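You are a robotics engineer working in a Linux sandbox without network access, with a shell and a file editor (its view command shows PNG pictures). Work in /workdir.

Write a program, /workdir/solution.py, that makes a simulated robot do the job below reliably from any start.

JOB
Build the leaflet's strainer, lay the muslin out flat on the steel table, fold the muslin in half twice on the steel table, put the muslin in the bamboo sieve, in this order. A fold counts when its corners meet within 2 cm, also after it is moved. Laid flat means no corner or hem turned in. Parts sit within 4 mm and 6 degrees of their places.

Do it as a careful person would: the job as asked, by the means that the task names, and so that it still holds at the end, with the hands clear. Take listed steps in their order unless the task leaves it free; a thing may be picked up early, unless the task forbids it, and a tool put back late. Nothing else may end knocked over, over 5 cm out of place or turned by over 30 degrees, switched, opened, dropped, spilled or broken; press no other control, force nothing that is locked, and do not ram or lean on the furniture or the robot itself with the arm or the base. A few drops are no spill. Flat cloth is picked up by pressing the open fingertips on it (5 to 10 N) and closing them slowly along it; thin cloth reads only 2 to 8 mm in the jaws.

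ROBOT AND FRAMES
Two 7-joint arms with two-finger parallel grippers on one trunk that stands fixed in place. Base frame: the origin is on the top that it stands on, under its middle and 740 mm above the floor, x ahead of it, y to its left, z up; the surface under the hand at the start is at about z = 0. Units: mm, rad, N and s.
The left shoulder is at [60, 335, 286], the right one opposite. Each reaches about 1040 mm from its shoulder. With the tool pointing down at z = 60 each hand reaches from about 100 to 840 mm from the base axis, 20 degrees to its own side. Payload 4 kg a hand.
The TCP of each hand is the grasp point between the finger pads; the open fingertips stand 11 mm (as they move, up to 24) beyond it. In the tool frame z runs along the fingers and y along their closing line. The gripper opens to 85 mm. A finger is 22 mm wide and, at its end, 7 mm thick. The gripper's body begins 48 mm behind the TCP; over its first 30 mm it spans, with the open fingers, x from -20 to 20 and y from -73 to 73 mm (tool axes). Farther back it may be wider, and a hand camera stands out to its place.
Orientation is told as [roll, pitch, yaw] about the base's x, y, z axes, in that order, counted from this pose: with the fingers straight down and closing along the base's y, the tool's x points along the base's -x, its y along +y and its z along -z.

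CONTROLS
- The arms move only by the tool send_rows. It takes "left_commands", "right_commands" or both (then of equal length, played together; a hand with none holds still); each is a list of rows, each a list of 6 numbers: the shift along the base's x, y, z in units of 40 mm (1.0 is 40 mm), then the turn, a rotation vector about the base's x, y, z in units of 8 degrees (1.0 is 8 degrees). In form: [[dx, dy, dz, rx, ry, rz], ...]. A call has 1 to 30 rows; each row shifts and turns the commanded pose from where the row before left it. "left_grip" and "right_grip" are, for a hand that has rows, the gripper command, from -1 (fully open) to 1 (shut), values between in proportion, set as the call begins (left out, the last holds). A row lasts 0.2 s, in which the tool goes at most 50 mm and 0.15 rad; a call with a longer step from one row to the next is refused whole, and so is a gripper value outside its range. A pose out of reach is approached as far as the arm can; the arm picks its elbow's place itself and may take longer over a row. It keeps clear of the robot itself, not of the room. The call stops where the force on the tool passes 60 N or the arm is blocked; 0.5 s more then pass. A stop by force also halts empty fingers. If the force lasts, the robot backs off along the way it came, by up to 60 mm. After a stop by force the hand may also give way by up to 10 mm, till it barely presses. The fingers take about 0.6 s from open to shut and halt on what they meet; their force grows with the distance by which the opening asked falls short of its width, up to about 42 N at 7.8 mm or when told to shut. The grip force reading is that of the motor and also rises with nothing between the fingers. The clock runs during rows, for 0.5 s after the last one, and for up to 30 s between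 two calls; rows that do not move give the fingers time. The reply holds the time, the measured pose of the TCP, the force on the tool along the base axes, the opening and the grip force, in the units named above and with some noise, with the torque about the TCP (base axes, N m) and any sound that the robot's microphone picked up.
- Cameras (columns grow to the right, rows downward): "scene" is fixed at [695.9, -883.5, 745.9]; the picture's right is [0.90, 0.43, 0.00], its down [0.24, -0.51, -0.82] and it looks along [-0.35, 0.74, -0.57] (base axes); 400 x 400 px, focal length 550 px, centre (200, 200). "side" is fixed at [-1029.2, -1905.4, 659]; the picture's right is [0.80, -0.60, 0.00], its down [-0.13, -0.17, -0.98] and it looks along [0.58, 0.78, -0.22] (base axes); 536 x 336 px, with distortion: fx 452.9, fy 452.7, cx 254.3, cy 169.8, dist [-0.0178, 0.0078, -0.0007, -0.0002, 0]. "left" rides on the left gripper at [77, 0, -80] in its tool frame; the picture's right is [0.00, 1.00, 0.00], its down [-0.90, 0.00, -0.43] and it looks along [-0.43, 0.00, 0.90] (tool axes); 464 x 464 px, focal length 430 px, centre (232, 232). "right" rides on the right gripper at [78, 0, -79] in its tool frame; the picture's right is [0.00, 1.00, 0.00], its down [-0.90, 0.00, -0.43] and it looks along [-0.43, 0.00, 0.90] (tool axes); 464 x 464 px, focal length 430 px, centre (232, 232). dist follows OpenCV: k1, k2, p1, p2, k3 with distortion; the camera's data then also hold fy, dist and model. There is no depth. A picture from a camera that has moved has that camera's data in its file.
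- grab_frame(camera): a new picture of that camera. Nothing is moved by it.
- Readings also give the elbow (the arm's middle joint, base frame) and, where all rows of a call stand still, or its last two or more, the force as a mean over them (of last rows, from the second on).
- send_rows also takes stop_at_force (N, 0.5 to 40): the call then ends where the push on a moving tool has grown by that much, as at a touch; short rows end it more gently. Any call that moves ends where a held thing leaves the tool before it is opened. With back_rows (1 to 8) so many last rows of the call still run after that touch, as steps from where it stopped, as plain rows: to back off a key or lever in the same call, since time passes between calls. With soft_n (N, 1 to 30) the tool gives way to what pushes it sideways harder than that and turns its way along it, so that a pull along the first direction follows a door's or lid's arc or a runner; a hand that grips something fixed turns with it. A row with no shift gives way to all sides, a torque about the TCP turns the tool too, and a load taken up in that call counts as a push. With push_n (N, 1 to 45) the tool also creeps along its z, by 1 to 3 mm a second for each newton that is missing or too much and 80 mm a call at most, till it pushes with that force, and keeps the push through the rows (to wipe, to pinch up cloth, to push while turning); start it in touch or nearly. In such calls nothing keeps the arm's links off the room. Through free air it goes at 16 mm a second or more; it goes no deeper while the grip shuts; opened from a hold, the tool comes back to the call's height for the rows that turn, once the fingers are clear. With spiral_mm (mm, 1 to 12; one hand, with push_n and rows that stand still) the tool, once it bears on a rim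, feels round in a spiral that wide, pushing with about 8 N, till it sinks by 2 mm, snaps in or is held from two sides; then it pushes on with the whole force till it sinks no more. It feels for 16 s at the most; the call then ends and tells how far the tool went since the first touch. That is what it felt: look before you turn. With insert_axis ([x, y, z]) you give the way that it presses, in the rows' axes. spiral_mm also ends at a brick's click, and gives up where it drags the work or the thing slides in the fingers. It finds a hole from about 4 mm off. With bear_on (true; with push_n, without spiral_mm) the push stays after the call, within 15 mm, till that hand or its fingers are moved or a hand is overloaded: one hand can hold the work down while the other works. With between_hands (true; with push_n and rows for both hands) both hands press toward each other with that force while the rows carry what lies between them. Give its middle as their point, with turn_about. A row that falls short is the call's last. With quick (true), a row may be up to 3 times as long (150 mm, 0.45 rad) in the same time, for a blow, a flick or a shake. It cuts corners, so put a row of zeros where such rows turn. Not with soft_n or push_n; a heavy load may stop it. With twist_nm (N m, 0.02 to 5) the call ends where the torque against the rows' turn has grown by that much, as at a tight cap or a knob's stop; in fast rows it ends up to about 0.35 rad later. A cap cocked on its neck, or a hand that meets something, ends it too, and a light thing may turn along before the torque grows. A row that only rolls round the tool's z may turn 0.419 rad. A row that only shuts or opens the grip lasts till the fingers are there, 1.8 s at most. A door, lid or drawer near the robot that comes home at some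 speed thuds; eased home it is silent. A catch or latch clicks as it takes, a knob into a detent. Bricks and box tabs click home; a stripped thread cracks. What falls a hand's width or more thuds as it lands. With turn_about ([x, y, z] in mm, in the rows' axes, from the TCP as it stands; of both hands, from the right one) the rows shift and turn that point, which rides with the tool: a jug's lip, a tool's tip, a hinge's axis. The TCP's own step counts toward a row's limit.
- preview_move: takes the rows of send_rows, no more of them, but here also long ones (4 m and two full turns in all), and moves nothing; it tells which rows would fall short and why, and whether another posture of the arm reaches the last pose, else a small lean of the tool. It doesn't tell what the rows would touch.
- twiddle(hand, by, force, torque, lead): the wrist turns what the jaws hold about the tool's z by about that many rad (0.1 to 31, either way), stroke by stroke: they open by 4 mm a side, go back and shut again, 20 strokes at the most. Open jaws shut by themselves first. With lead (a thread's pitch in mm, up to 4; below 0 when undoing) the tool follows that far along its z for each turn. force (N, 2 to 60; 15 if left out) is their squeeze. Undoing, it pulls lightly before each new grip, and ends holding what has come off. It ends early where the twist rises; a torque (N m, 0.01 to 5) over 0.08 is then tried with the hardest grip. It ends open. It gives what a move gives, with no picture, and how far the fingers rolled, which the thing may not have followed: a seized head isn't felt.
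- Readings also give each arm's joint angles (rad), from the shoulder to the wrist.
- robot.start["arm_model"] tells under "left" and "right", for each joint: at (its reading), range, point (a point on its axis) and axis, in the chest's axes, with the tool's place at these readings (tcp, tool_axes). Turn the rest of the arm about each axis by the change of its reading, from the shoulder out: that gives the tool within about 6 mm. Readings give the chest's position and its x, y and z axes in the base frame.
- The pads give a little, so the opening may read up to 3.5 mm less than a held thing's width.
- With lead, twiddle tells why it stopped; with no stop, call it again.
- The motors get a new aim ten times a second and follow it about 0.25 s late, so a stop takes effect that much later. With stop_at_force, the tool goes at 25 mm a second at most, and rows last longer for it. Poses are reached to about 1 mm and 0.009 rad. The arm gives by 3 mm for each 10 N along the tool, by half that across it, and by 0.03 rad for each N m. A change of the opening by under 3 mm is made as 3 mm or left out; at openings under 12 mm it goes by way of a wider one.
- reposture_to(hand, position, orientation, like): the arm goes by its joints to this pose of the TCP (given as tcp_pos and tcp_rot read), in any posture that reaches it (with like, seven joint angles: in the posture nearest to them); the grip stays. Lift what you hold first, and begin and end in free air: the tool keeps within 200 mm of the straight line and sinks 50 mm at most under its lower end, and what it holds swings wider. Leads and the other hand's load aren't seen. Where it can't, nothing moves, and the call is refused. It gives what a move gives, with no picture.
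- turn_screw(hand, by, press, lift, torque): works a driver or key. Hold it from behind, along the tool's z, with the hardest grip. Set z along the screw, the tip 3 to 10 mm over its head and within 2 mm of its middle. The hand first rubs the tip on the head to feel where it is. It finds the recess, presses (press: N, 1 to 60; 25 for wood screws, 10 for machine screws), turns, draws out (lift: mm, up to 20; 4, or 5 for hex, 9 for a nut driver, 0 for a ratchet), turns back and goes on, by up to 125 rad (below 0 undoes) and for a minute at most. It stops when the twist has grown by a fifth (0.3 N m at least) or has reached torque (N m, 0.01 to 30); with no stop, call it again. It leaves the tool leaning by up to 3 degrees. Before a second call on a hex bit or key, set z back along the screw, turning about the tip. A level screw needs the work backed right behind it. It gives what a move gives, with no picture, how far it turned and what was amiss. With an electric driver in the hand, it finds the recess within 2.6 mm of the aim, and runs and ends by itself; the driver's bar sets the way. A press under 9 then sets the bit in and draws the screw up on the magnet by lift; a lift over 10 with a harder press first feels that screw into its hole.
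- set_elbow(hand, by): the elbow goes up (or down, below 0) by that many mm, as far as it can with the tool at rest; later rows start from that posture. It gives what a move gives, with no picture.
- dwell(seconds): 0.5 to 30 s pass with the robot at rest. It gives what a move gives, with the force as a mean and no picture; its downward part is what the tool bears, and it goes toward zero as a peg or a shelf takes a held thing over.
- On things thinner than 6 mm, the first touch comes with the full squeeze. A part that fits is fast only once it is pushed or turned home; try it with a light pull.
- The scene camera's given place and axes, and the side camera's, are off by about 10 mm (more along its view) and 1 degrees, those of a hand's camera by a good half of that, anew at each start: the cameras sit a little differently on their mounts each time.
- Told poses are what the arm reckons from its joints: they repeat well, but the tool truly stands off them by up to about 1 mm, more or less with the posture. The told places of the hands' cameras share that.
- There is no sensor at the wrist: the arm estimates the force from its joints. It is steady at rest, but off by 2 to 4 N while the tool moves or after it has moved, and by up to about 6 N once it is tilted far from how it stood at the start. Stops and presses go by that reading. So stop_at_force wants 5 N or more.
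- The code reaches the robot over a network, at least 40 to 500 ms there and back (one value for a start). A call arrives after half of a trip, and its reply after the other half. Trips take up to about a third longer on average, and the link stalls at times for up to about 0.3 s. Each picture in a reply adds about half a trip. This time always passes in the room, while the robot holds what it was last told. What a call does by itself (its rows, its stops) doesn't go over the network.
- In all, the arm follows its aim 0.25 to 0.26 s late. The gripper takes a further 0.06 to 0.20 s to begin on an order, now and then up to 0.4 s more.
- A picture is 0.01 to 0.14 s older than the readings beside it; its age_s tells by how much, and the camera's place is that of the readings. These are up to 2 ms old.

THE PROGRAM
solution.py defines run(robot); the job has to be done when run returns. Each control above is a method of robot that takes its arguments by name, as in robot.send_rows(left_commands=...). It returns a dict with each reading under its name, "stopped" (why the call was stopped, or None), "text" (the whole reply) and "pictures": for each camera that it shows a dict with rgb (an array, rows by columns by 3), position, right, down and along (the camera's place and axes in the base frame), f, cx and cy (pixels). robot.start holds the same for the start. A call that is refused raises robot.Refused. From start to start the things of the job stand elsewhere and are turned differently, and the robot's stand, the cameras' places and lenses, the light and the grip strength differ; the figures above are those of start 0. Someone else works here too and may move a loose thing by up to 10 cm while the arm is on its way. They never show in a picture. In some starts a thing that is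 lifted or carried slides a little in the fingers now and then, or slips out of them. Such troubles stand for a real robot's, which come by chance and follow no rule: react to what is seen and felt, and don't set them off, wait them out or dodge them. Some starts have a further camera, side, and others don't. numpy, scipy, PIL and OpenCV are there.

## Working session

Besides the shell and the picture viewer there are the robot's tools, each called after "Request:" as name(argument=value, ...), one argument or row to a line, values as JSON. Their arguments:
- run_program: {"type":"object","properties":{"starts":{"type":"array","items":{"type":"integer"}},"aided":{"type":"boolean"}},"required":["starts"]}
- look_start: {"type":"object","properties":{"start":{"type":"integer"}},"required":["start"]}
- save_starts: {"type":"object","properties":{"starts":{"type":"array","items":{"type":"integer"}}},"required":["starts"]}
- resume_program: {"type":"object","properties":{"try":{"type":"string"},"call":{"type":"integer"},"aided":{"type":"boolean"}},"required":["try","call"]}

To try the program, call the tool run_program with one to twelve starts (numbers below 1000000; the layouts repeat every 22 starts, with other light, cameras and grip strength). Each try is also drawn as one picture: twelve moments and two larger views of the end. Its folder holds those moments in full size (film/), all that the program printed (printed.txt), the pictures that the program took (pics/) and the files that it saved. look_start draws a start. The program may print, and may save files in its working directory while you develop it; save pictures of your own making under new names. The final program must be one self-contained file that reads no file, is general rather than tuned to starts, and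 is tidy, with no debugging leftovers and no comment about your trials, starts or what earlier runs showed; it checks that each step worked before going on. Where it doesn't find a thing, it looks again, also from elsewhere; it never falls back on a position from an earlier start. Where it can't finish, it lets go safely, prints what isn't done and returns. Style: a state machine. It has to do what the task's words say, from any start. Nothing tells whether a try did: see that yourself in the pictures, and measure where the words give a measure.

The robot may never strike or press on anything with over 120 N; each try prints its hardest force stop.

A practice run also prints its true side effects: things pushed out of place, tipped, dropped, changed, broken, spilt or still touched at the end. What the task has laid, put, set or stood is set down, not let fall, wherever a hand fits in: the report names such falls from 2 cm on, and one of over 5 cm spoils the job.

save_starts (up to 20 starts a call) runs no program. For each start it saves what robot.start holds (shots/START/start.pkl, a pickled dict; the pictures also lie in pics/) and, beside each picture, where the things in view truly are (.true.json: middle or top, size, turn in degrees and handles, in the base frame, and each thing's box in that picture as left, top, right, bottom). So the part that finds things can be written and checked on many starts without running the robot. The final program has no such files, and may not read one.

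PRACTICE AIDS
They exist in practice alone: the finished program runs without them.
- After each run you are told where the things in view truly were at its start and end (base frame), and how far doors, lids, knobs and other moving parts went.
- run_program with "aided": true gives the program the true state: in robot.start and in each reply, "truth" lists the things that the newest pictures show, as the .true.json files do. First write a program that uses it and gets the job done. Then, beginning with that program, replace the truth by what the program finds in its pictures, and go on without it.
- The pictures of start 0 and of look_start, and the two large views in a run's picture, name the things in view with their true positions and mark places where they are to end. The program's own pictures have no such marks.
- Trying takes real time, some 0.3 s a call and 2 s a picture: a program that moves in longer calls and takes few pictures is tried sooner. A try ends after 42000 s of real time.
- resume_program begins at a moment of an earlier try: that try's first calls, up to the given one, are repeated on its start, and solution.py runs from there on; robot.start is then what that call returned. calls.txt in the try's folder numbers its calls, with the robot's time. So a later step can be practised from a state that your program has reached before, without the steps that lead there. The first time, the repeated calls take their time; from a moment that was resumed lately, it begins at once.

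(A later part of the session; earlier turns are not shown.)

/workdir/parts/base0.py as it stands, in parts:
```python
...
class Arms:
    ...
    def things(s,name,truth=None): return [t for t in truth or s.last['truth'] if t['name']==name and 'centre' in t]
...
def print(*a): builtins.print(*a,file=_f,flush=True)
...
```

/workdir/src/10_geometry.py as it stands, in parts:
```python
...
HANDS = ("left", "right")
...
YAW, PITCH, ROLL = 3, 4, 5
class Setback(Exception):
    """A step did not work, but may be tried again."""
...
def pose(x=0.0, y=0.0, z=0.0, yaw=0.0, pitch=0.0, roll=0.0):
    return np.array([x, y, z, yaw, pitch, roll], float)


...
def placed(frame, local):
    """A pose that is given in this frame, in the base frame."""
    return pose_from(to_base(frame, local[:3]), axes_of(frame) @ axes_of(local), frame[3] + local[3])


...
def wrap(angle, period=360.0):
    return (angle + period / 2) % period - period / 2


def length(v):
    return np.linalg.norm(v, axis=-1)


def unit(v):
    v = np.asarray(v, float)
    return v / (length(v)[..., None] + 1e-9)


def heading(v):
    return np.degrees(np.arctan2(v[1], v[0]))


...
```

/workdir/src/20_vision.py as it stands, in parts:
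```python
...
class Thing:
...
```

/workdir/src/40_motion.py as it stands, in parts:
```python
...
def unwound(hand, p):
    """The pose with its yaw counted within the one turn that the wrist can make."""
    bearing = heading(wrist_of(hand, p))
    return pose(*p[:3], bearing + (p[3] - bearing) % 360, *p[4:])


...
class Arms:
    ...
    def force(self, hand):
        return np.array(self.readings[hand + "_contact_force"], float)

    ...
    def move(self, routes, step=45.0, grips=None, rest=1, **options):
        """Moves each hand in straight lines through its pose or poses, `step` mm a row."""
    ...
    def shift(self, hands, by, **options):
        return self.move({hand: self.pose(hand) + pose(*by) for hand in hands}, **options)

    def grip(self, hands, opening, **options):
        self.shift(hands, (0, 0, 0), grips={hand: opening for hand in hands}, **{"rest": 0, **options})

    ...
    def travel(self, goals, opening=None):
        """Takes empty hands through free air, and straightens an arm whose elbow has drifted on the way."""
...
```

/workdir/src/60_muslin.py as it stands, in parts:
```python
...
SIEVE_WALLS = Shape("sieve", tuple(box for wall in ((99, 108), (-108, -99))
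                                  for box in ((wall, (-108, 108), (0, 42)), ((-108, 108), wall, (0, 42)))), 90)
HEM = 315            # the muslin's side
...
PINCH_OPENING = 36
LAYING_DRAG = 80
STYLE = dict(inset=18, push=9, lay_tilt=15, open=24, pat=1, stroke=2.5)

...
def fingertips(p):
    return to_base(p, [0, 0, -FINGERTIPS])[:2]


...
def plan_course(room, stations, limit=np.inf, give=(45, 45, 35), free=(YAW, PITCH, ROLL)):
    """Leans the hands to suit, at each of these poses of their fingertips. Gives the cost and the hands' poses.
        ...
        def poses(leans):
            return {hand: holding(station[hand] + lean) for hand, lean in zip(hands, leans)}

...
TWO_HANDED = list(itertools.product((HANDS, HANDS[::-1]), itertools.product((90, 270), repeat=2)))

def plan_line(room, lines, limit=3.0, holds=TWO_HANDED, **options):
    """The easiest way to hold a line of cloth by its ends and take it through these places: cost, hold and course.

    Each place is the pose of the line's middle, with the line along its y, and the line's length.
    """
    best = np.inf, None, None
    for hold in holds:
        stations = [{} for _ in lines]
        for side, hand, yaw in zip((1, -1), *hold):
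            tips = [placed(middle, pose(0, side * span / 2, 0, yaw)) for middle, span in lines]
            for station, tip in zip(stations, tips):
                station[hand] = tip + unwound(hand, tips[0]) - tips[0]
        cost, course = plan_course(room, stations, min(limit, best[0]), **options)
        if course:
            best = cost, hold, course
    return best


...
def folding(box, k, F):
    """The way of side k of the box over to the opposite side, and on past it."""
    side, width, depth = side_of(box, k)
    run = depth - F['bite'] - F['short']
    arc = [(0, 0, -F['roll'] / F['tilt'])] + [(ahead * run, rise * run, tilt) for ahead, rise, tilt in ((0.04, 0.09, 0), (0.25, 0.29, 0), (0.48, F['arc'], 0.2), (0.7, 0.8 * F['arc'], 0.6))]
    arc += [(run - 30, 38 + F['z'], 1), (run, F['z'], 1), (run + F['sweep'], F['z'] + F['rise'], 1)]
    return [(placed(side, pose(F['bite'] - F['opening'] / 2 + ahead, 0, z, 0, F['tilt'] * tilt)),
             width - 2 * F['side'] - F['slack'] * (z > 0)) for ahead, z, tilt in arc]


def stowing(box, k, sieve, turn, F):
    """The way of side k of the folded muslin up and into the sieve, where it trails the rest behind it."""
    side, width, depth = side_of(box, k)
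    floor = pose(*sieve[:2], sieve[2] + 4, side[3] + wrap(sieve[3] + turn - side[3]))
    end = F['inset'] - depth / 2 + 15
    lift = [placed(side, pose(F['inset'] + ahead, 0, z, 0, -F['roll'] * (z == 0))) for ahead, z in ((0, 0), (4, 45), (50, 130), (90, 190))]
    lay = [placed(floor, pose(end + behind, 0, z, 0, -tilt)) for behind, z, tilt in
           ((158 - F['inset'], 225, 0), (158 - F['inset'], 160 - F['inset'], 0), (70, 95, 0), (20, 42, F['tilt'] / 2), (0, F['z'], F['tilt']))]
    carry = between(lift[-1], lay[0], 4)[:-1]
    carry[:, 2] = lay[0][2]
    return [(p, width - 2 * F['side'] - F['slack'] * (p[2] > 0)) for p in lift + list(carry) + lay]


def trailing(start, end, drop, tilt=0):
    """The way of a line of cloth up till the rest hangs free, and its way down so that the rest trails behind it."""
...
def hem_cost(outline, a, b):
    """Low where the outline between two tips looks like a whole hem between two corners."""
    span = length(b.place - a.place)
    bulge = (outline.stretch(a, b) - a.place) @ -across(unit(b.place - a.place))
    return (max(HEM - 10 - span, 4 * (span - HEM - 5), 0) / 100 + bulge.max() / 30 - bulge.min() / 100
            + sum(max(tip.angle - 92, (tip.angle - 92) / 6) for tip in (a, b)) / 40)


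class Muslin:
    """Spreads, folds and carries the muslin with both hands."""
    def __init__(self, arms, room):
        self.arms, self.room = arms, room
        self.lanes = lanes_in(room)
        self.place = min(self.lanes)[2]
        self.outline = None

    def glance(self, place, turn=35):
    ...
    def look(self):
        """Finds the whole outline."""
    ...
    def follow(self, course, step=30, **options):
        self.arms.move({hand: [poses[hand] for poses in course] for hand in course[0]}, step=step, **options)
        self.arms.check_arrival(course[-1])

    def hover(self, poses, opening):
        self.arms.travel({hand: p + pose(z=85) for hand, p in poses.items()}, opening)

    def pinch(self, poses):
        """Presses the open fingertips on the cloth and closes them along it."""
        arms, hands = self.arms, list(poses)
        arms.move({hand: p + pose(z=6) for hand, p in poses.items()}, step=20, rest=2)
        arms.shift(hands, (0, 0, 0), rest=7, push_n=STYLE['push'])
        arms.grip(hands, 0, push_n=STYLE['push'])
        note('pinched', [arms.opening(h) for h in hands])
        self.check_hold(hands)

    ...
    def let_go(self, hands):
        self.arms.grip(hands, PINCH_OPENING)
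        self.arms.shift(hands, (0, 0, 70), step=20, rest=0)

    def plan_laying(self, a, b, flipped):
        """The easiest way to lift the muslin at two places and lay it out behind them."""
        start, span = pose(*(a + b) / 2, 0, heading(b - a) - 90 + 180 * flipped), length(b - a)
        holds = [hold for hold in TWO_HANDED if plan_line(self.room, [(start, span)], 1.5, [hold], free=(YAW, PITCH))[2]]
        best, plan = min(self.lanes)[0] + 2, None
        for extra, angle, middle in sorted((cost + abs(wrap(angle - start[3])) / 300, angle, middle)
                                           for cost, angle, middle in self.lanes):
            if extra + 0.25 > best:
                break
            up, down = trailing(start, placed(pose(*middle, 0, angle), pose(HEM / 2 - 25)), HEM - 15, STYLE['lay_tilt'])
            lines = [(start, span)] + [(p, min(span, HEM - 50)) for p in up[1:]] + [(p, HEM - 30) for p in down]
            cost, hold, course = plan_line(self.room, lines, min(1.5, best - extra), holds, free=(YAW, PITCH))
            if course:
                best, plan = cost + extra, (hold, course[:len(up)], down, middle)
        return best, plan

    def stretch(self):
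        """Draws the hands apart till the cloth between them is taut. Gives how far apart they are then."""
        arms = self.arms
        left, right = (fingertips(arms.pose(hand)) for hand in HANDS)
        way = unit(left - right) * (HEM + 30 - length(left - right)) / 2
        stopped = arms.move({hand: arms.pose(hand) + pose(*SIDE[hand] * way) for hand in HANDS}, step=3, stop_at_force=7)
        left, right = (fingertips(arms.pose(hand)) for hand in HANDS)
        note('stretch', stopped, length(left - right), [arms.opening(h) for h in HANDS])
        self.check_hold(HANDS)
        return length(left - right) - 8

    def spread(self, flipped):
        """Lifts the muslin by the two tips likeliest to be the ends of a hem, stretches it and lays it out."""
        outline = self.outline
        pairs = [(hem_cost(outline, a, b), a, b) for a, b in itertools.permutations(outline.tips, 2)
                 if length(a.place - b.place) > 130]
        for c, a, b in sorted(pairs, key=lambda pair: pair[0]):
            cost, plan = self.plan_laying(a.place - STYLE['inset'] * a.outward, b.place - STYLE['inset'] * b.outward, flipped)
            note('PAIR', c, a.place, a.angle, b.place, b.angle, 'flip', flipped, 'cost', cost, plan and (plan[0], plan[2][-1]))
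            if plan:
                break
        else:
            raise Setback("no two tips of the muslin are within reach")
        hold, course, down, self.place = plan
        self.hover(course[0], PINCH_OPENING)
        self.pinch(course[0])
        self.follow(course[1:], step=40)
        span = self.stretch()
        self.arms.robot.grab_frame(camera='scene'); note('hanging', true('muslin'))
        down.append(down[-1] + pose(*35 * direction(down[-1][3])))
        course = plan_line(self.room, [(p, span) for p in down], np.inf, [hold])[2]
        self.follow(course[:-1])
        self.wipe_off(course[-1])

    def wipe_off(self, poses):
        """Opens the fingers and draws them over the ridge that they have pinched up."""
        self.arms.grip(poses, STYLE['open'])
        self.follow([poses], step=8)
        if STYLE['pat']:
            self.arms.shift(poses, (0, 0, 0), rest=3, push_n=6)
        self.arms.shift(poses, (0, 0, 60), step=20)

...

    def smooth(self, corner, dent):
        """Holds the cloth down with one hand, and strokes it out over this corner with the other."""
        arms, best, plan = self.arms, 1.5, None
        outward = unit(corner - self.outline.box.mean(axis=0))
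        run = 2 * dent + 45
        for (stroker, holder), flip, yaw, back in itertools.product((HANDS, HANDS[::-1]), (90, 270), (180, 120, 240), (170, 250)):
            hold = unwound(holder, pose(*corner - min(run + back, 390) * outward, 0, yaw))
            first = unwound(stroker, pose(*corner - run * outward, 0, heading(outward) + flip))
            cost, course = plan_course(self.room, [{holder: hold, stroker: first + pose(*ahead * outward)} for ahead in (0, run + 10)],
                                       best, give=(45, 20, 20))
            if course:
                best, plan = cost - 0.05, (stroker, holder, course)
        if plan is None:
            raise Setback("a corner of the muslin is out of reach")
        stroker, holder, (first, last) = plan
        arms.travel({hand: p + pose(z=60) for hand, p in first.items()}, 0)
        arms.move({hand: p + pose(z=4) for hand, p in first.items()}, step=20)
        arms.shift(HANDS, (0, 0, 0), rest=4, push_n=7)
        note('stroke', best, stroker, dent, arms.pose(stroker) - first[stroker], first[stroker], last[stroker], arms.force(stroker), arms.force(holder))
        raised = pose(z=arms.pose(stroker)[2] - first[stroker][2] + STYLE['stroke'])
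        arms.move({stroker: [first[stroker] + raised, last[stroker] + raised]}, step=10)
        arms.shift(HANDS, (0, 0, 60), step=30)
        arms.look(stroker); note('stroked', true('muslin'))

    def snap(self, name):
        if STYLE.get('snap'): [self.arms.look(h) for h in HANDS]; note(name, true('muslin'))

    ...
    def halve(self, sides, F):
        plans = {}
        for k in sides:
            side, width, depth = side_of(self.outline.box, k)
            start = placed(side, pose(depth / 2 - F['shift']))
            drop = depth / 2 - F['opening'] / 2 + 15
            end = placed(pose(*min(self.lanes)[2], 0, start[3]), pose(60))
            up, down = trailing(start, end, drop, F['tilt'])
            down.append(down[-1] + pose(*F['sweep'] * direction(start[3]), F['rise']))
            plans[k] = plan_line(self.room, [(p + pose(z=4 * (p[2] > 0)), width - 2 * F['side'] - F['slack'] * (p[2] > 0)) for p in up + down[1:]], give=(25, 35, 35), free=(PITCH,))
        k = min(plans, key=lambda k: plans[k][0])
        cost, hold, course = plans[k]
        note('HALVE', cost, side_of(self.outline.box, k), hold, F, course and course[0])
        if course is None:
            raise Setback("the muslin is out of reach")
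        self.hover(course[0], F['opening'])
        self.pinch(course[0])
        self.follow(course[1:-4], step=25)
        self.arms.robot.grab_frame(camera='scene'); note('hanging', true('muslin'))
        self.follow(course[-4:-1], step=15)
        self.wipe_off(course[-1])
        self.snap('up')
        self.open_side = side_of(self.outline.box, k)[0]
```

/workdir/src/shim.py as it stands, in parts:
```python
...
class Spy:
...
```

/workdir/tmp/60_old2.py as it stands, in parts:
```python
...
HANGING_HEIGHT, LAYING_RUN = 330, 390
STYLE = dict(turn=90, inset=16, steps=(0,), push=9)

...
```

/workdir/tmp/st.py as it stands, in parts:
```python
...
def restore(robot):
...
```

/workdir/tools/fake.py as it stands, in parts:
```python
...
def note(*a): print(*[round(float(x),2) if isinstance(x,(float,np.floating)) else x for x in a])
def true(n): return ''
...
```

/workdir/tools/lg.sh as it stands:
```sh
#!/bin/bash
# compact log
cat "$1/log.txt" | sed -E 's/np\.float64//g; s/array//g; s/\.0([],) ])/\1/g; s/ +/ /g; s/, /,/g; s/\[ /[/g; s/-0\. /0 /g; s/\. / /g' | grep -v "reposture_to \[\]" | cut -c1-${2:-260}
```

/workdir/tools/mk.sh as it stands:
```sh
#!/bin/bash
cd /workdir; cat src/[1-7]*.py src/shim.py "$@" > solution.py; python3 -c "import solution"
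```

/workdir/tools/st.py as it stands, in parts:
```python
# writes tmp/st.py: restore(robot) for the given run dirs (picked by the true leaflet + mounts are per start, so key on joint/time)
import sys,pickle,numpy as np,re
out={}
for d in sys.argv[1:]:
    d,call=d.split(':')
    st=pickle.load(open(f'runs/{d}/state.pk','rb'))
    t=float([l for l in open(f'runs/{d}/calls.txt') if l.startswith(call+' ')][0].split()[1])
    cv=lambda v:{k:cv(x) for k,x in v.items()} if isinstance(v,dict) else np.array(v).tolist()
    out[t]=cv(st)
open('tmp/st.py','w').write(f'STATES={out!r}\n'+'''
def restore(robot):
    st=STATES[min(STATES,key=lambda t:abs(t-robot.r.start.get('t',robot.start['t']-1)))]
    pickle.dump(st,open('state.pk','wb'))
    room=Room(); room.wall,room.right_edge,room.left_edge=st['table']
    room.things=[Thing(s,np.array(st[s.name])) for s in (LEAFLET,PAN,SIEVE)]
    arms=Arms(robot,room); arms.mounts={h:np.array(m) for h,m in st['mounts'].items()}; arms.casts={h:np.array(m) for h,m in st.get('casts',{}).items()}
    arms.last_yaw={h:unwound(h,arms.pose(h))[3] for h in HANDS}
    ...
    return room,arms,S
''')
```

View /workdir/tmp/v.png

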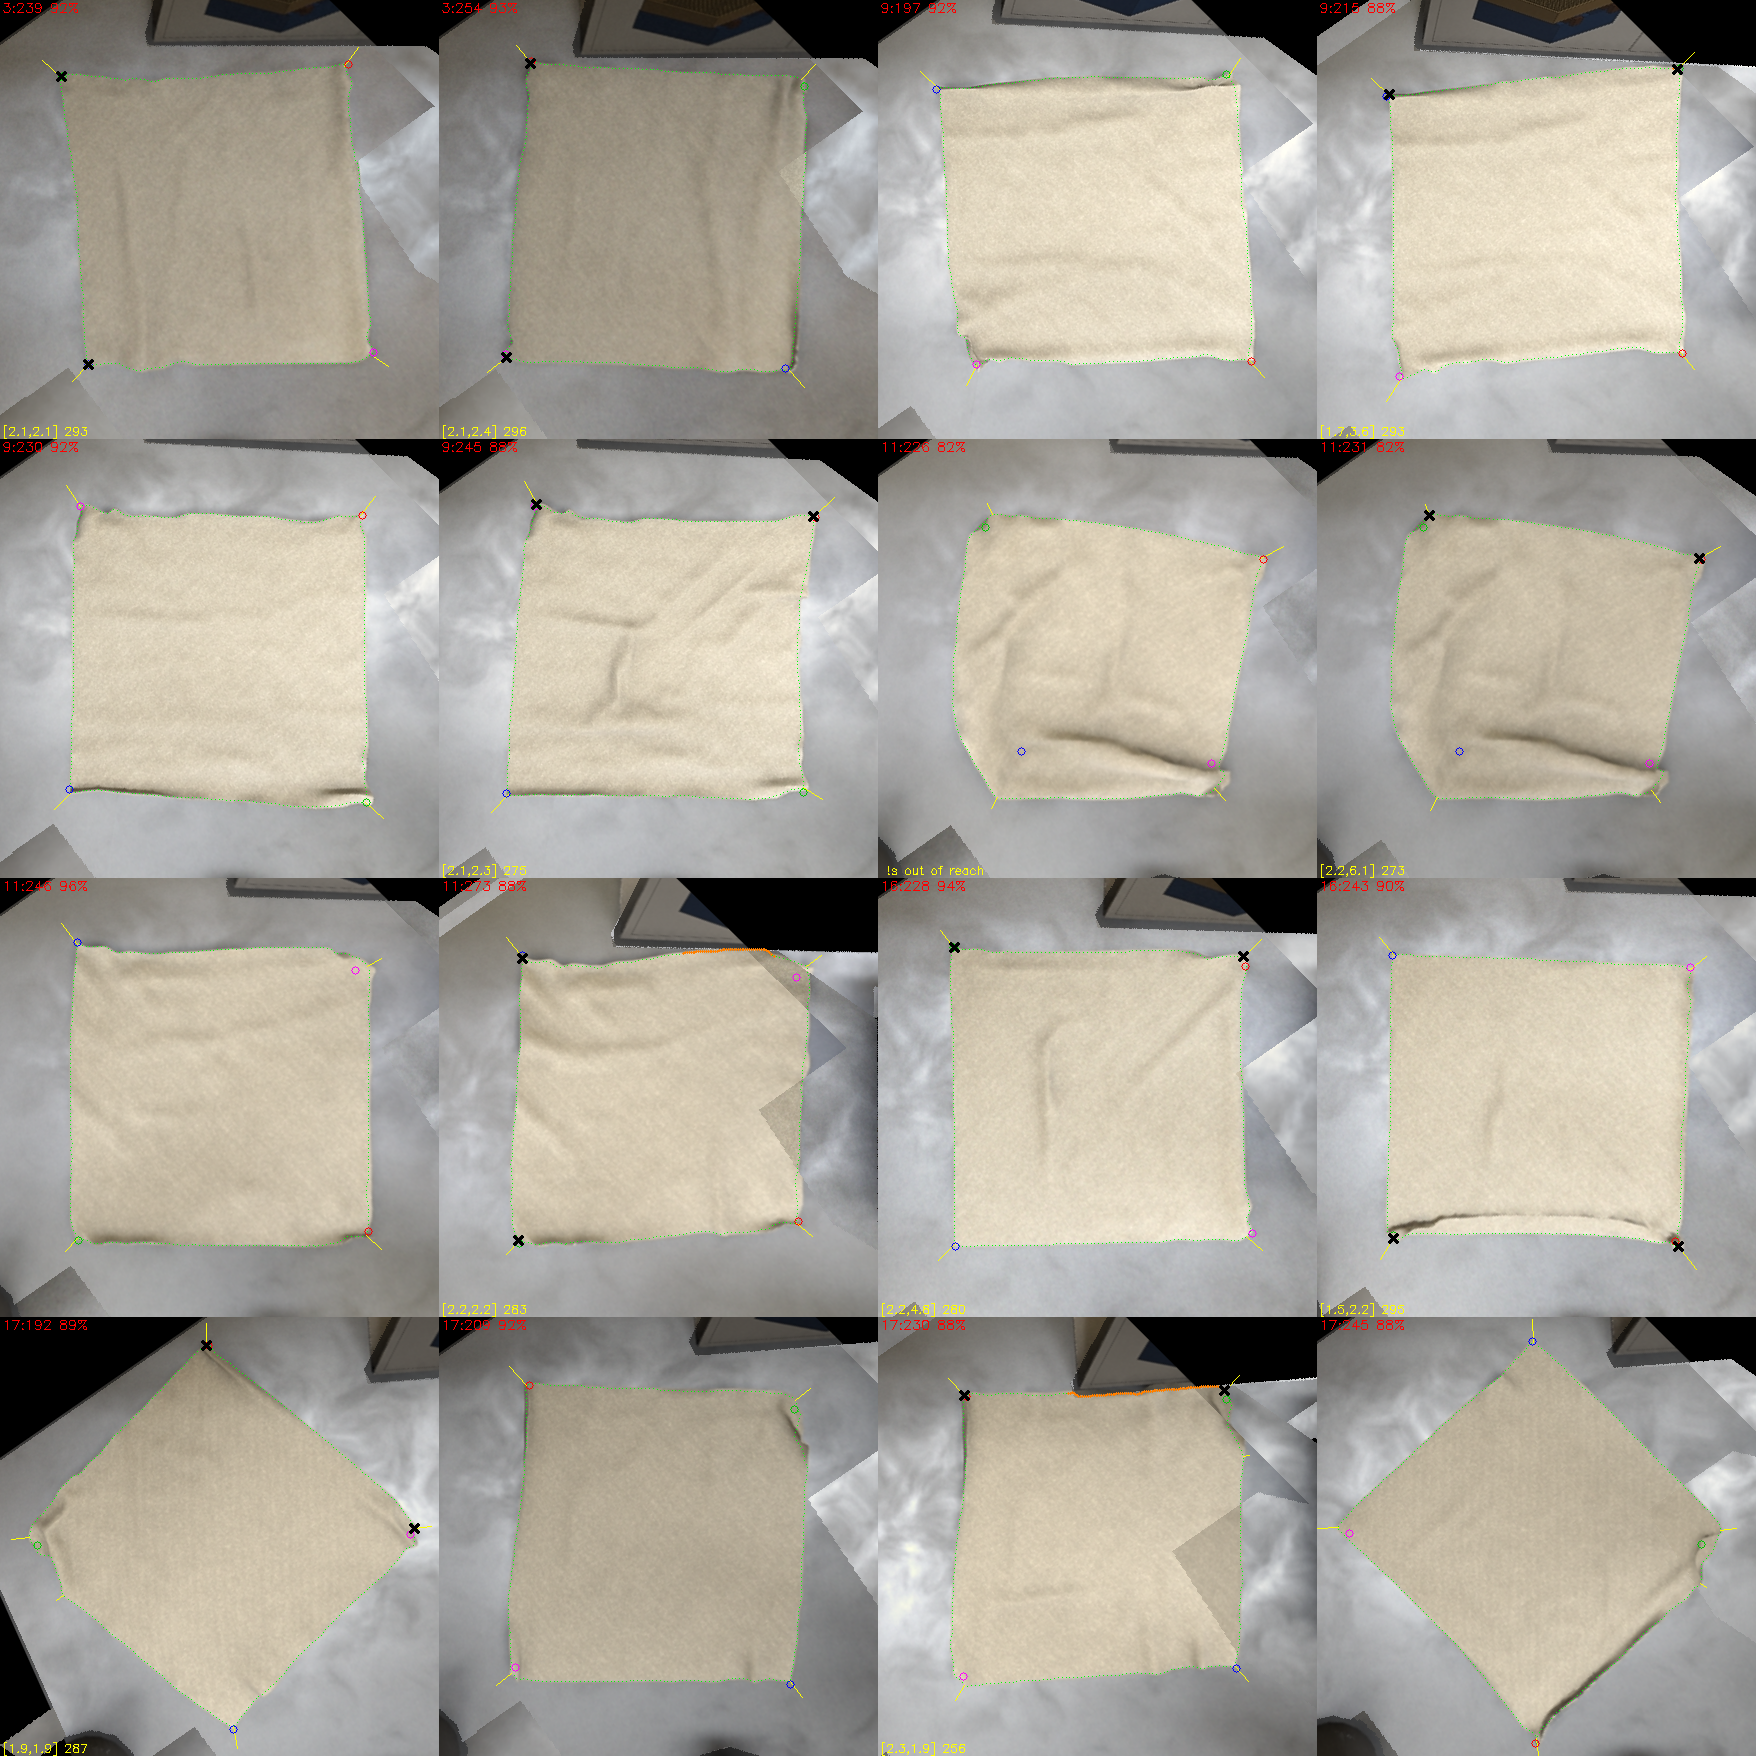

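```bash
cd /workdir && python3 - <<'E'
s=open('src/60_muslin.py').read()
a=s.index('    def smooth('); b=s.index('    def snap(')
s=s[:a]+'''    def smooth(self, end, outward, run, backs=(170, 220)):
        """Holds the cloth down with one hand, and strokes it outward with the other, for this run up to the end."""
        arms, best, plan = self.arms, 1.5, None
        for back, (stroker, holder), flip, yaw in itertools.product(backs, (HANDS, HANDS[::-1]), (90, 270), (180, 120, 240)):
            hold = unwound(holder, pose(*end - (run + back) * outward, 0, yaw))
            first = unwound(stroker, pose(*end - run * outward, 0, heading(outward) + flip))
            cost, course = plan_course(self.room, [{holder: hold, stroker: first + pose(*ahead * outward)} for ahead in (0, run)],
                                       best, give=(45, 20, 35))
            if course:
                best, plan = cost - 0.05, (stroker, holder, course)
        if plan is None:
            raise Setback("a corner of the muslin is out of reach")
        stroker, holder, (first, last) = plan
        arms.travel({hand: p + pose(z=60) for hand, p in first.items()}, 0)
        arms.move({hand: p + pose(z=3) for hand, p in first.items()}, step=20)
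        arms.shift([holder], (0, 0, 0), rest=3, push_n=STYLE['hold'], bear_on=True)
        arms.move({stroker: last[stroker] + pose(z=3)}, step=STYLE['speed'], push_n=STYLE['stroke'])
        note('stroke', best, stroker, first[stroker], arms.pose(stroker) - last[stroker], arms.force(stroker), arms.force(holder))
        arms.shift(HANDS, (0, 0, 60), step=30)
        arms.look(stroker); note('stroked', true('muslin'))

'''+s[b:]
s=s.replace("stroke=2.5)","stroke=4, hold=20, speed=10)")
open('src/60_muslin.py','w').write(s)
E
cat > tmp/r.py <<'E'
def C(): return np.array([t for t in Spy.truth if t['name']=='muslin'][0]['own_corners'])[:,:2]
def run(robot):
  try:
    room,arms,S=restore(Spy(robot))
    sieve=room.things[2]; room.things[2]=Thing(SIEVE_WALLS,sieve.pose)
    M=Muslin(arms,room); M.place=np.array([300,100.])
    M.look(); c=C()
    u=unit(c[1]-c[2]); v=unit(c[0]-c[1]); M.smooth(c[1]+15*v+20*u,u,100,(170,220)); M.look(); c=C()
    u=unit(c[1]-c[0]); v=unit(c[2]-c[1]); M.smooth(c[1]+15*v+20*u,u,100,(170,220)); M.look(); c=C()
    u=unit(c[0]-c[2]); M.smooth(c[0]+25*u,u,90,(140,200)); M.look()
  except Exception as e: note(traceback.format_exc()); print('EXC',e)
E
tools/mk.sh tmp/st.py tmp/r.py
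```

```text
(no output)
```

Request:
resume_program(
  try="016_start14",
  call=167,
  aided=true,
)

```text
start 14: the program ran to its end; ended at 429 s after 32 calls; force stops 0; side effects: none; picture: runs/028_start14/film.png
truly, at the start (base frame, mm): sieve batten middle [436.0, 286.0, 13.0], turned -112.0 degrees; sieve batten middle [594.0, 298.0, 13.0], turned 58.0 degrees; bamboo sieve middle [229.0, 214.0, 21.0], turned -89.0 degrees; muslin middle [296.0, -33.0, 15.0], its own corners [[411.0, -34.0, 1.0], [353.0, 38.0, 2.0], [229.0, -60.0, 5.0], [232.0, -128.0, 1.0]], 23% lying open; steel table top [320.0, -4.0, 0.0], turned 90.0 degrees; bamboo sieve top [229.0, 214.0, 4.0], turned 91.0 degrees; strainer leaflet middle [590.0, -178.0, 133.0], turned -91.0 degrees; blue syrup pan middle [340.0, -320.0, 38.0], turned 0.0 degrees; light switch rocker middle [735.0, 200.0, 453.0], turned to 7.0 degrees (shut -7.0, open 7.0)
truly, at the end (base frame, mm): sieve batten middle [340.0, -375.0, 79.0], turned -180.0 degrees; sieve batten middle [341.0, -265.0, 79.0], turned 0.0 degrees; bamboo sieve middle [339.0, -319.0, 104.0], turned -90.0 degrees; muslin middle [305.0, 94.0, 2.0], its own corners [[307.0, -128.0, 10.0], [514.0, 89.0, 16.0], [302.0, 316.0, 1.0], [98.0, 88.0, 1.0]], 94% lying open; steel table top [320.0, -4.0, 0.0], turned 90.0 degrees; bamboo sieve top [339.0, -319.0, 87.0], turned -180.0 degrees; light switch rocker middle [735.0, 200.0, 453.0], turned to 7.0 degrees (shut -7.0, open 7.0); strainer leaflet middle [590.0, -178.0, 133.0], turned -91.0 degrees
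truly, parts that move: light switch rocker turns from -7 (shut) to 7 (open) degrees: 7 at the start, 7 to 7 on the way, 7 at the end
```

```bash
cd /workdir && d=$(ls -d runs/* | tail -1); tools/lg.sh $d; python3 tools/looks.py 4 1.1 $d
```

```text
[3 t374 r3] LOOK 2 0.97 [316.6 315.8] [13.2 1.4 10 3.4] [301.9 103.7] [([[305,-122,10],[512,104,17],[297,324,1],[88,97,2]],17,0.97,[307,308,308,309,424,446])]
[7 t384 r21] stroke 0.34 right [446 150.2 24 224.3 0 0 ] [-0.1 -0.2 0.5 -0.1 0.5 0.3] [-0.7 0.2 -0.1] [-0.9 -0.4 20.9]
[9 t386 r24] stroked [([[305,-122,10],[515,104,15],[297,324,1],[88,98,2]],15,0.97,[308,309,309,310,427,446])]
[12 t390 r28] LOOK 2 0.96 [316.1 314.8] [0.8 8.4 2.7 13.5] [301.9 103.7] [([[305,-122,10],[515,104,15],[297,324,1],[88,98,2]],15,0.97,[308,309,309,310,427,446])]
[16 t400 r46] stroke 0.09 left [452.2 57.3 24.7 299.1 0 -6 ] [-0.8 -1.8 -0.4 -0.1 0 0.1] [-2.4 -2.8 5.6] [2.4 1.1 19.6]
[18 t402 r48] stroked [([[306,-121,11],[518,102,16],[302,325,1],[93,99,2]],16,0.96,[306,308,308,311,425,446])]
[21 t405 r51] LOOK 2 0.96 [315.6 314.9] [1.1 6.9 3.5 16.1] [306.3 105.1] [([[306,-121,11],[518,102,16],[302,325,1],[93,99,2]],16,0.96,[306,308,308,311,425,446])]
[26 t420 r71] stroke 0.17 right [305.4 -56 24 360.5 0 0 ] [0.1 -0.3 1.1 0 -0.3 0.1] [-1.1 0.9 0 ] [-2.1 2.5 19.6]
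[28 t421 r74] stroked [([[307,-128,10],[514,89,16],[302,316,1],[98,88,1]],16,0.94,[300,301,306,311,416,444])]
[32 t429 r81] LOOK 2 0.93 [317.1 313.4] [12.7 2.5 21 2.3] [306 97.7] [([[307,-128,10],[514,89,16],[302,316,1],[98,88,1]],16,0.94,[300,301,306,311,416,444])]
```

View /workdir/tmp/v.png

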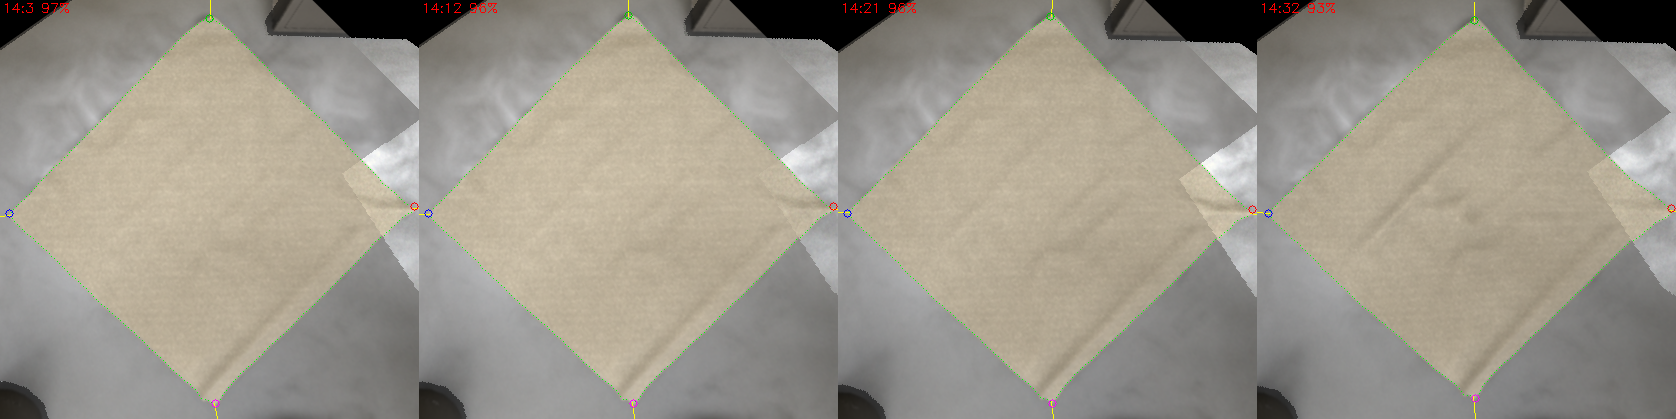

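```bash
cd /workdir && python3 - <<'E'
import glob,re
for d in sorted(glob.glob('runs/009_*')+glob.glob('runs/010_*')):
    out=[]
    for l in open(d+'/log.txt'):
        l=l.split('] ',1)[-1]
        if l.startswith('STYLE'): m=re.search(r"'turn': (\d+), 'inset': (\d+), 'steps': \((\d+)",l); out.append(f"| t{m[1]} i{m[2]} s{m[3]}")
        elif l.startswith('LOOK'):
            m=re.findall(r'(0\.\d+)\)\]',l); out.append(m[-1] if m else '?')
        elif l.startswith('pinched'): out.append(l[8:].strip().replace(' ',''))
        elif l.startswith('SETBACK'): out.append('!'+l[-12:].strip())
    print(d[5:],' '.join(out))
E
python3 - <<'E'
import glob,re
for d in sorted(glob.glob('/workdir/runs/013_*')):
    out=[]
    for l in open(d+'/log.txt'):
        l=l.split('] ',1)[-1]
        if l.startswith('LOOK'):
            m=re.findall(r'(0\.\d+)\)\]',l); out.append(m[-1] if m else '?')
        elif l.startswith('pinched'): out.append(l[8:].strip().replace(' ',''))
        elif l.startswith('SETBACK'): out.append('!'+l[-12:].strip())
    print(d[14:],' '.join(out))
E
tools/lg.sh runs/027_start0 220 | sed -n 1,22p; sed -n 30,42p runs/027_start0/calls.txt | cut -c1-200
```

```text
009_start0 
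009_start1 !here it was !here it was !here it was !here it was !here it was !is in view
009_start11 !here it was !here it was !here it was !here it was !is in view
009_start14 
009_start16 !here it was !here it was !here it was !here it was
009_start2 
009_start20 
009_start9 !e left hand !e left hand !e left hand !e left hand !e left hand !e left hand !e left hand !e left hand
010_start0 !easured one !the fingers !here it was !here it was !here it was !here it was
010_start1 !here it was !here it was !here it was !here it was !here it was !here it was !here it was !here it was !here it was
010_start11 !here it was !here it was !here it was !here it was !here it was !here it was
010_start14 !here it was !here it was !here it was
010_start20 !here it was !here it was !here it was !here it was
010_start9 !here it was !here it was !here it was !here it was !here it was !here it was
013_start0 0.24 [1.6,1.6] 0.86 [0.0,2.0] !the fingers 0.84 [0.0,2.9] !the fingers 0.84 [1.6,2.0] 0.95 [2.0,1.6] 0.94 [2.0,7.2] !easured one 0.25 !f its place 0.25
013_start1 !easured one !easured one 0.2 [2.0,1.5] 0.8 [2.0,0.0] !the fingers 0.83 [6.5,2.0] 0.87 !easured one 0.87 [2.0,0.0] !the fingers 0.86 [2.8,1.5] !easured one 0.21 !ithin reach 0.21
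013_start10 0.24 [1.1,1.5] 0.75 [0.0,2.0] !the fingers 0.78 [1.5,2.0] 0.95 [2.0,0.9] 0.88 !easured one 0.88 [2.0,2.0] 0.91 [2.0,1.5] 0.91
013_start11 0.24 [2.2,1.4] 0.67 [2.9,2.2] 0.7 [2.5,2.5] 0.71 [1.4,2.2] 0.78 [2.2,1.4] 0.95 [1.4,1.4] 0.97
013_start14 0.23 [1.6,1.6] 0.86 [1.9,1.9] 0.94 [1.9,1.1] 0.97
013_start16 !easured one !easured one !the fingers 0.23 [2.2,1.5] 0.63 [3.3,3.3] 0.62 [3.0,1.9] 0.69 [2.2,1.5] 0.75 [2.2,2.2] 0.74 [2.2,1.5] 0.93 [1.5,1.5] 0.96
013_start17 0.25 [4.2,2.3] 0.65 [1.9,1.5] 0.83 [1.5,2.3] 0.82 [0.8,1.9] !easured one 0.19 [3.4,1.9] 0.33 [1.9,1.9] 0.87 [1.5,1.9] 0.92
013_start20 0.24 [1.5,4.1] 0.55 [1.5,1.5] 0.76 [3.2,2.4] 0.79 [2.7,1.5] !easured one 0.28 [3.6,1.5] 0.94 [2.0,1.5] 0.94 !easured one 0.91
013_start3 !the fingers 0.23 [1.8,2.1] 0.77 [2.1,2.1] !easured one 0.18 !easured one 0.18 [0.0,8.0] !the fingers 0.19 [8.0,0.0] !the fingers 0.2 [0.0,0.0] !the fingers 0.2 [0.0,0.0] !the fingers
013_start9 0.21 [2.3,2.1] 0.75 [3.6,2.1] !easured one 0.26 [1.7,2.1] 0.73 [1.7,1.7] 0.94 [2.3,2.1] 0.94 [1.7,1.7] 0.94 [1.7,2.1] !easured one
[18 t38 r70] survey {'left': ([-0.2,6.9,1.8,0.1,0.1,0 ]),'right': ([-1.9,10.6,-4.1,0.5,0.6,0.2])} [518 -167 0 -4.5 26 0 ] 731 -506 400.0
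[25 t74 r99] panfit [340.2 -369.4 0 -0.2 0 0 ] 1.98 0.9
[25 t74 r99] pan [340.2 -369.4 0 -0.2 0 0 ] 0.9 [] [([340,-370,38],0,0)] [([520,203,13],-94,0),([342,234,13],-103,0),([162,147,21],3,0)]
[40 t103 r128] ! send_rows ['stopped in row 4 (right hand): the held thing left the tool; the commanded pose is now the measured one']
[40 t103 r128] SETBACK stopped in row 4 (right hand): the held thing left the tool; the commanded pose is now the measured one
[46 t114 r140] panfit [340.2 -369.6 0 -0.2 0 0 ] 1.98 0.9
[46 t114 r140] pan [340.2 -369.6 0 -0.2 0 0 ] 0.9 [] [([340,-370,38],0,0)] [([520,203,13],-94,0),([372,228,12],-103,90),([162,147,21],3,0)]
[61 t144 r167] ! send_rows ['stopped in row 4 (right hand): the held thing left the tool; the commanded pose is now the measured one']
[61 t144 r167] SETBACK stopped in row 4 (right hand): the held thing left the tool; the commanded pose is now the measured one
[67 t156 r178] panfit [340.3 -369.5 0 -0.2 0 0 ] 1.98 0.89
[67 t156 r178] pan [340.3 -369.5 0 -0.2 0 0 ] 0.89 [] [([340,-370,38],0,0)] [([520,203,13],-94,0),([379,229,12],-105,90),([162,147,21],3,0)]
[86 t202 r228] held [(([338.7,-426.1,118 ,-0.4,0.4,-0.4]),(0.78)),(([337.4,-426 ,118 ,-0.4,0.4,-0.4]),(0.79))] expected [339 -426 116.2 -0.4 0 -0.4] pan [339.4 -369.6] 0.91 [([520,203,13],-94,0),([340,-430,128],180,90),(
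[89 t208 r235] touched right [340.7 -424.1 91.2 179.9 0.4 0 ] True [-0.3 -0.6 5.5 0.2 0 0.1] [-1.6 -2.5 2.9] [([520,203,13],-94,0),([341,-429,81],-180,90),([162,147,21],3,0)]
[90 t225 r266] ! send_rows ['the right tool went since the first touch: [-0.5,-0.7,-1.8]']
[90 t225 r266] spiral [-0.1 -0.9 3.2 -0.5 0.2 0.2] [([520,203,13],-94,0),([342,-430,81],180,90),([162,147,21],3,0)]
[96 t236 r278] panfit [342 -369.6 0 -0.6 0 0 ] 1.97 0.89
[96 t236 r278] pan [342 -369.6 0 -0.6 0 0 ] 0.89 [] [([342,-370,38],0,0)] [([520,203,13],-94,0),([341,-428,74],180,127),([162,147,21],3,0)]
[121 t293 r342] held [(([339.8,-424 ,114.2,179.6,-0.4,0.1]),(0.86)),(([339.8,-424 ,114.2,179.6,-0.4,0.1]),(0.86)),(([307.9,-423.9,114.2,179.6,-0.4,0.1]),(0.58))] expected [341.2 -424 116 179.6 0 0.1] pan [341.2 -369.6] 0
[129 t312 r368] SETBACK the right hand fell short of its place
[135 t326 r381] panfit [342 -369.3 0 -0.6 0 0 ] 1.98 0.89
[135 t326 r381] pan [342 -369.3 0 -0.6 0 0 ] 0.89 [] [([342,-370,38],0,0)] [([519,204,13],-94,0),([342,-428,74],180,126),([162,147,21],3,0)]
[160 t384 r442] held [(([339.8,-425.1,118.3,179.2,-0.1,-0.1]),(0.96)),(([307 ,-424.8,118 ,179.2,0.1,-0.1]),(0.6)),(([339.8,-425.1,118.3,179.2,-0.1,-0.1]),(0.96))] expected [340.9 -425 116.5 179.2 -0.1 -0.1] pan [341.5 -3
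30 82.2 s grab_frame
31 82.8 s grab_frame
32 88.5 s send_rows
33 91.2 s send_rows
34 91.6 s grab_frame
35 94.9 s send_rows
36 95.3 s grab_frame
37 96.8 s send_rows
38 99.5 s send_rows
39 101.1 s send_rows
40 102.8 s send_rows
41 104.4 s send_rows
42 106.1 s send_rows
```

```bash
cd /workdir && python3 - <<'E'
s=open('src/60_muslin.py').read()
s=s.replace('''def plan_line(room, lines, limit=3.0, holds=TWO_HANDED, **options):''','''def plan_line(room, lines, limit=3.0, holds=TWO_HANDED, **options):''')
s=s.replace('''    Each place is the pose of the line's middle, with the line along its y, and the line's length.
''','''    Each place is given as the poses of the line's left and right end.
''')
s=s.replace('''        for side, hand, yaw in zip((1, -1), *hold):
            tips = [placed(middle, pose(0, side * span / 2, 0, yaw)) for middle, span in lines]
''','''        for ends, hand, yaw in zip(zip(*lines), *hold):
            tips = [placed(end, pose(yaw=yaw)) for end in ends]
''')
s=s.replace('''def plan_line(''','''def line(middle, span, splay=0.0):
    """The poses of the left and the right end of a line that lies across this pose, each so far turned outward."""
    return [placed(middle, pose(0, side * span / 2, 0, side * splay)) for side in (1, -1)]


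def plan_line(''')
s=s.replace("return [(placed(side, pose(F['bite']","return [line(placed(side, pose(F['bite']")
s=s.replace("return [(p, width - 2 * F['side']","return [line(p, width - 2 * F['side']").replace("[(p + pose(z=4 * (p[2] > 0)), width","[line(p + pose(z=4 * (p[2] > 0)), width")
a=s.index('    def plan_laying('); b=s.index('    def stretch(')
s=s[:a]+'''    def plan_laying(self, a, b, flipped):
        """The easiest way to lift the muslin by two tips and lay it out behind them."""
        tips = [pose(*tip.place - STYLE['inset'] * tip.outward, 0, heading(tip.outward)) for tip in (b, a)[::1 - 2 * flipped]]
        way = (tips[0] - tips[1])[:2]
        start, splay = pose(*(tips[0] + tips[1])[:3] / 2, heading(way) - 90), 135 if flipped else 45
        for tip, side in zip(tips, (1, -1)):
            tip[3] = start[3] + side * splay + wrap(tip[3] - start[3] - side * splay) + side * STYLE['turn']
        splay += STYLE['turn']
        span = min(length(way), HEM - 62)
        gathered = [tip - pose(*side * unit(way) * (length(way) - span) / 2) for tip, side in zip(tips, (1, -1))]
        holds = [hold for hold in TWO_HANDED if plan_line(self.room, [tips], 1.5, [hold], free=(YAW, PITCH))[2]]
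        best, plan = min(self.lanes)[0] + 2, None
        for extra, angle, middle in sorted((cost + abs(wrap(angle - start[3])) / 300, angle, middle)
                                           for cost, angle, middle in self.lanes):
            if extra + 0.25 > best:
                break
            up, down = trailing(start, placed(pose(*middle, 0, angle), pose(HEM / 2 - 15)), HEM - 15, STYLE['lay_tilt'])
            lines = [tips, gathered] + [line(p, span, splay) for p in up[2:]] + [line(p, HEM - 30, splay) for p in down]
            cost, hold, course = plan_line(self.room, lines, min(1.5, best - extra), holds, free=(YAW, PITCH))
            if course:
                best, plan = cost + extra, (hold, course[:len(up)], down, splay, middle)
        return best, plan

'''+s[b:]
a=s.index('        hold, course, down, self.place = plan'); b=s.index('    def wipe_off(')
s=s[:a]+'''        hold, course, down, splay, self.place = plan
        self.hover(course[0], PINCH_OPENING)
        self.pinch(course[0], course[1])
        self.follow(course[2:], step=40)
        span = self.stretch()
        self.arms.robot.grab_frame(camera='scene'); note('hanging', true('muslin'))
        course = plan_line(self.room, [line(p, span, splay) for p in down], np.inf, [hold])[2]
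        self.follow(course, step=STYLE['lay_step'])
        self.let_go_at = [fingertips(p) for p in course[-1].values()]
        if STYLE['unpinch']:
            self.arms.shift(HANDS, (0, 0, -3), rest=4, push_n=7)
            self.arms.grip(HANDS, PINCH_OPENING, push_n=7)
        self.let_go(HANDS)

'''+s[b:]
s=s.replace('''    def pinch(self, poses):''','''    def pinch(self, poses, gathered=None):''').replace('''        arms.grip(hands, 0, push_n=STYLE['push'])''','''        if gathered:
            arms.move({hand: arms.pose(hand) + gathered[hand] - poses[hand] for hand in hands}, step=8, push_n=STYLE['push'])
        arms.grip(hands, 0, push_n=STYLE['push'])''')
s=s.replace("lay_tilt=15,","lay_tilt=0, lay_step=30, turn=0, unpinch=0,").replace("inset=18","inset=16")
s=s.replace("        self.outline = None\n","        self.outline, self.let_go_at = None, []\n")
s=s.replace("pairs = [(hem_cost(outline, a, b), a, b)","again = {tip.index: 1.5 * any(length(tip.place - place) < 55 for place in self.let_go_at) for tip in outline.tips}\n        pairs = [(hem_cost(outline, a, b) + again[a.index] + again[b.index], a, b)")
open('src/60_muslin.py','w').write(s)
E
cat > tmp/r.py <<'E'
def run(robot):
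  try:
    room,arms,S=restore(Spy(robot))
    sieve=room.things[2]; room.things[2]=Thing(SIEVE_WALLS,sieve.pose)
    M=Muslin(arms,room); M.place=np.array([300,100.]); M.let_go_at=[np.array([305,-122.]),np.array([88,97.])]
    STYLE.update(turn=-90,inset=24,unpinch=1)
    for k in range(3): M.look(); M.spread(False)
    M.look()
  except Exception as e: note(traceback.format_exc()); print('EXC',e)
E
tools/mk.sh tmp/st.py tmp/r.py
```

```text
(no output)
```

Request:
resume_program(
  try="016_start14",
  call=167,
  aided=true,
)

```text
start 14: the program ran to its end; ended at 375 s after 3 calls; force stops 0; side effects: none; picture: runs/029_start14/film.png
truly, at the start (base frame, mm): sieve batten middle [436.0, 286.0, 13.0], turned -112.0 degrees; sieve batten middle [594.0, 298.0, 13.0], turned 58.0 degrees; bamboo sieve middle [229.0, 214.0, 21.0], turned -89.0 degrees; muslin middle [296.0, -33.0, 15.0], its own corners [[411.0, -34.0, 1.0], [353.0, 38.0, 2.0], [229.0, -60.0, 5.0], [232.0, -128.0, 1.0]], 23% lying open; steel table top [320.0, -4.0, 0.0], turned 90.0 degrees; bamboo sieve top [229.0, 214.0, 4.0], turned 91.0 degrees; strainer leaflet middle [590.0, -178.0, 133.0], turned -91.0 degrees; blue syrup pan middle [340.0, -320.0, 38.0], turned 0.0 degrees; light switch rocker middle [735.0, 200.0, 453.0], turned to 7.0 degrees (shut -7.0, open 7.0)
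truly, at the end (base frame, mm): sieve batten middle [340.0, -375.0, 79.0], turned -180.0 degrees; sieve batten middle [341.0, -265.0, 79.0], turned 0.0 degrees; bamboo sieve middle [339.0, -319.0, 104.0], turned -90.0 degrees; muslin middle [301.0, 101.0, 1.0], its own corners [[305.0, -122.0, 10.0], [512.0, 104.0, 17.0], [297.0, 324.0, 1.0], [88.0, 97.0, 2.0]], 97% lying open; steel table top [320.0, -4.0, 0.0], turned 90.0 degrees; bamboo sieve top [339.0, -319.0, 87.0], turned -180.0 degrees; light switch rocker middle [735.0, 200.0, 453.0], turned to 7.0 degrees (shut -7.0, open 7.0); strainer leaflet middle [590.0, -178.0, 133.0], turned -91.0 degrees
truly, parts that move: light switch rocker turns from -7 (shut) to 7 (open) degrees: 7 at the start, 7 to 7 on the way, 7 at the end
EXC 'numpy.ndarray' object has no attribute 'place'
```

```bash
cd /workdir && d=$(ls -d runs/* | tail -1); tools/lg.sh $d; python3 tools/looks.py 4 1.1 $d
```

```text
[3 t374 r4] LOOK 2 0.97 [316.5 315.6] [13 1.1 9.8 3 ] [302 103.7] [([[305,-122,10],[512,104,17],[297,324,1],[88,97,2]],17,0.97,[307,308,308,309,424,446])]
[3 t374 r4] Traceback (most recent call last): File "solution.py",line 1480,in run for k in range(3): M.look(); M.spread(False) ~~~~~~~~^^^^^^^ File "solution.py",line 1304,in spread cost,plan = self.plan_laying(a.place - STYLE['inset'] * a.outward,b.place - S
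```

View /workdir/tmp/v.png

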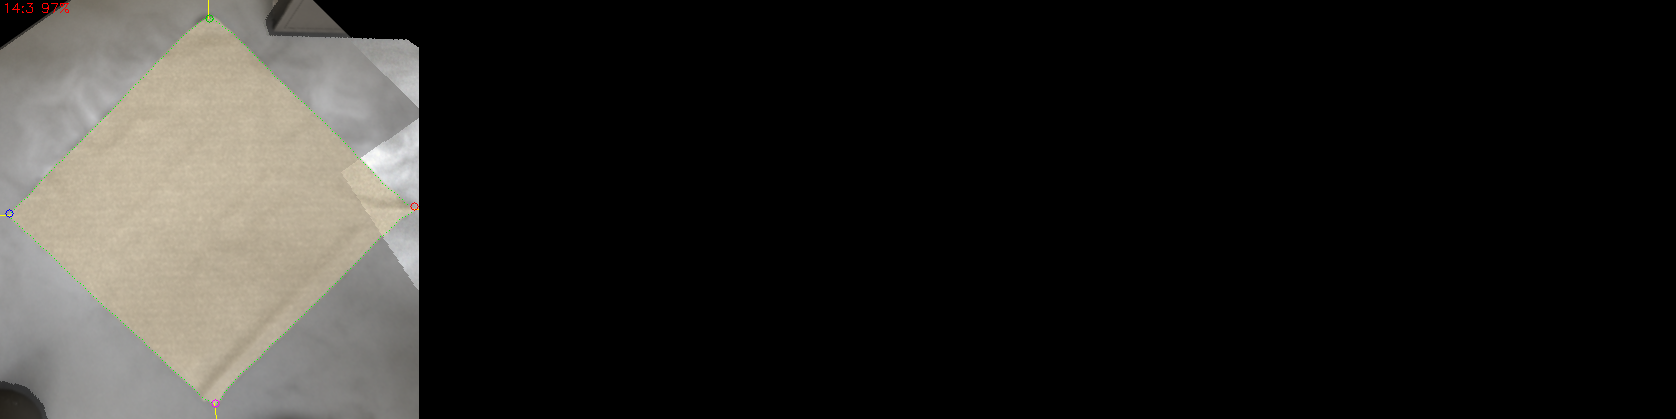

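```bash
cd /workdir && sed -i "s/self.plan_laying(a.place - STYLE\['inset'\] \* a.outward, b.place - STYLE\['inset'\] \* b.outward, flipped)/self.plan_laying(a, b, flipped)/" src/60_muslin.py; tools/mk.sh tmp/st.py tmp/r.py
```

```text
(no output)
```

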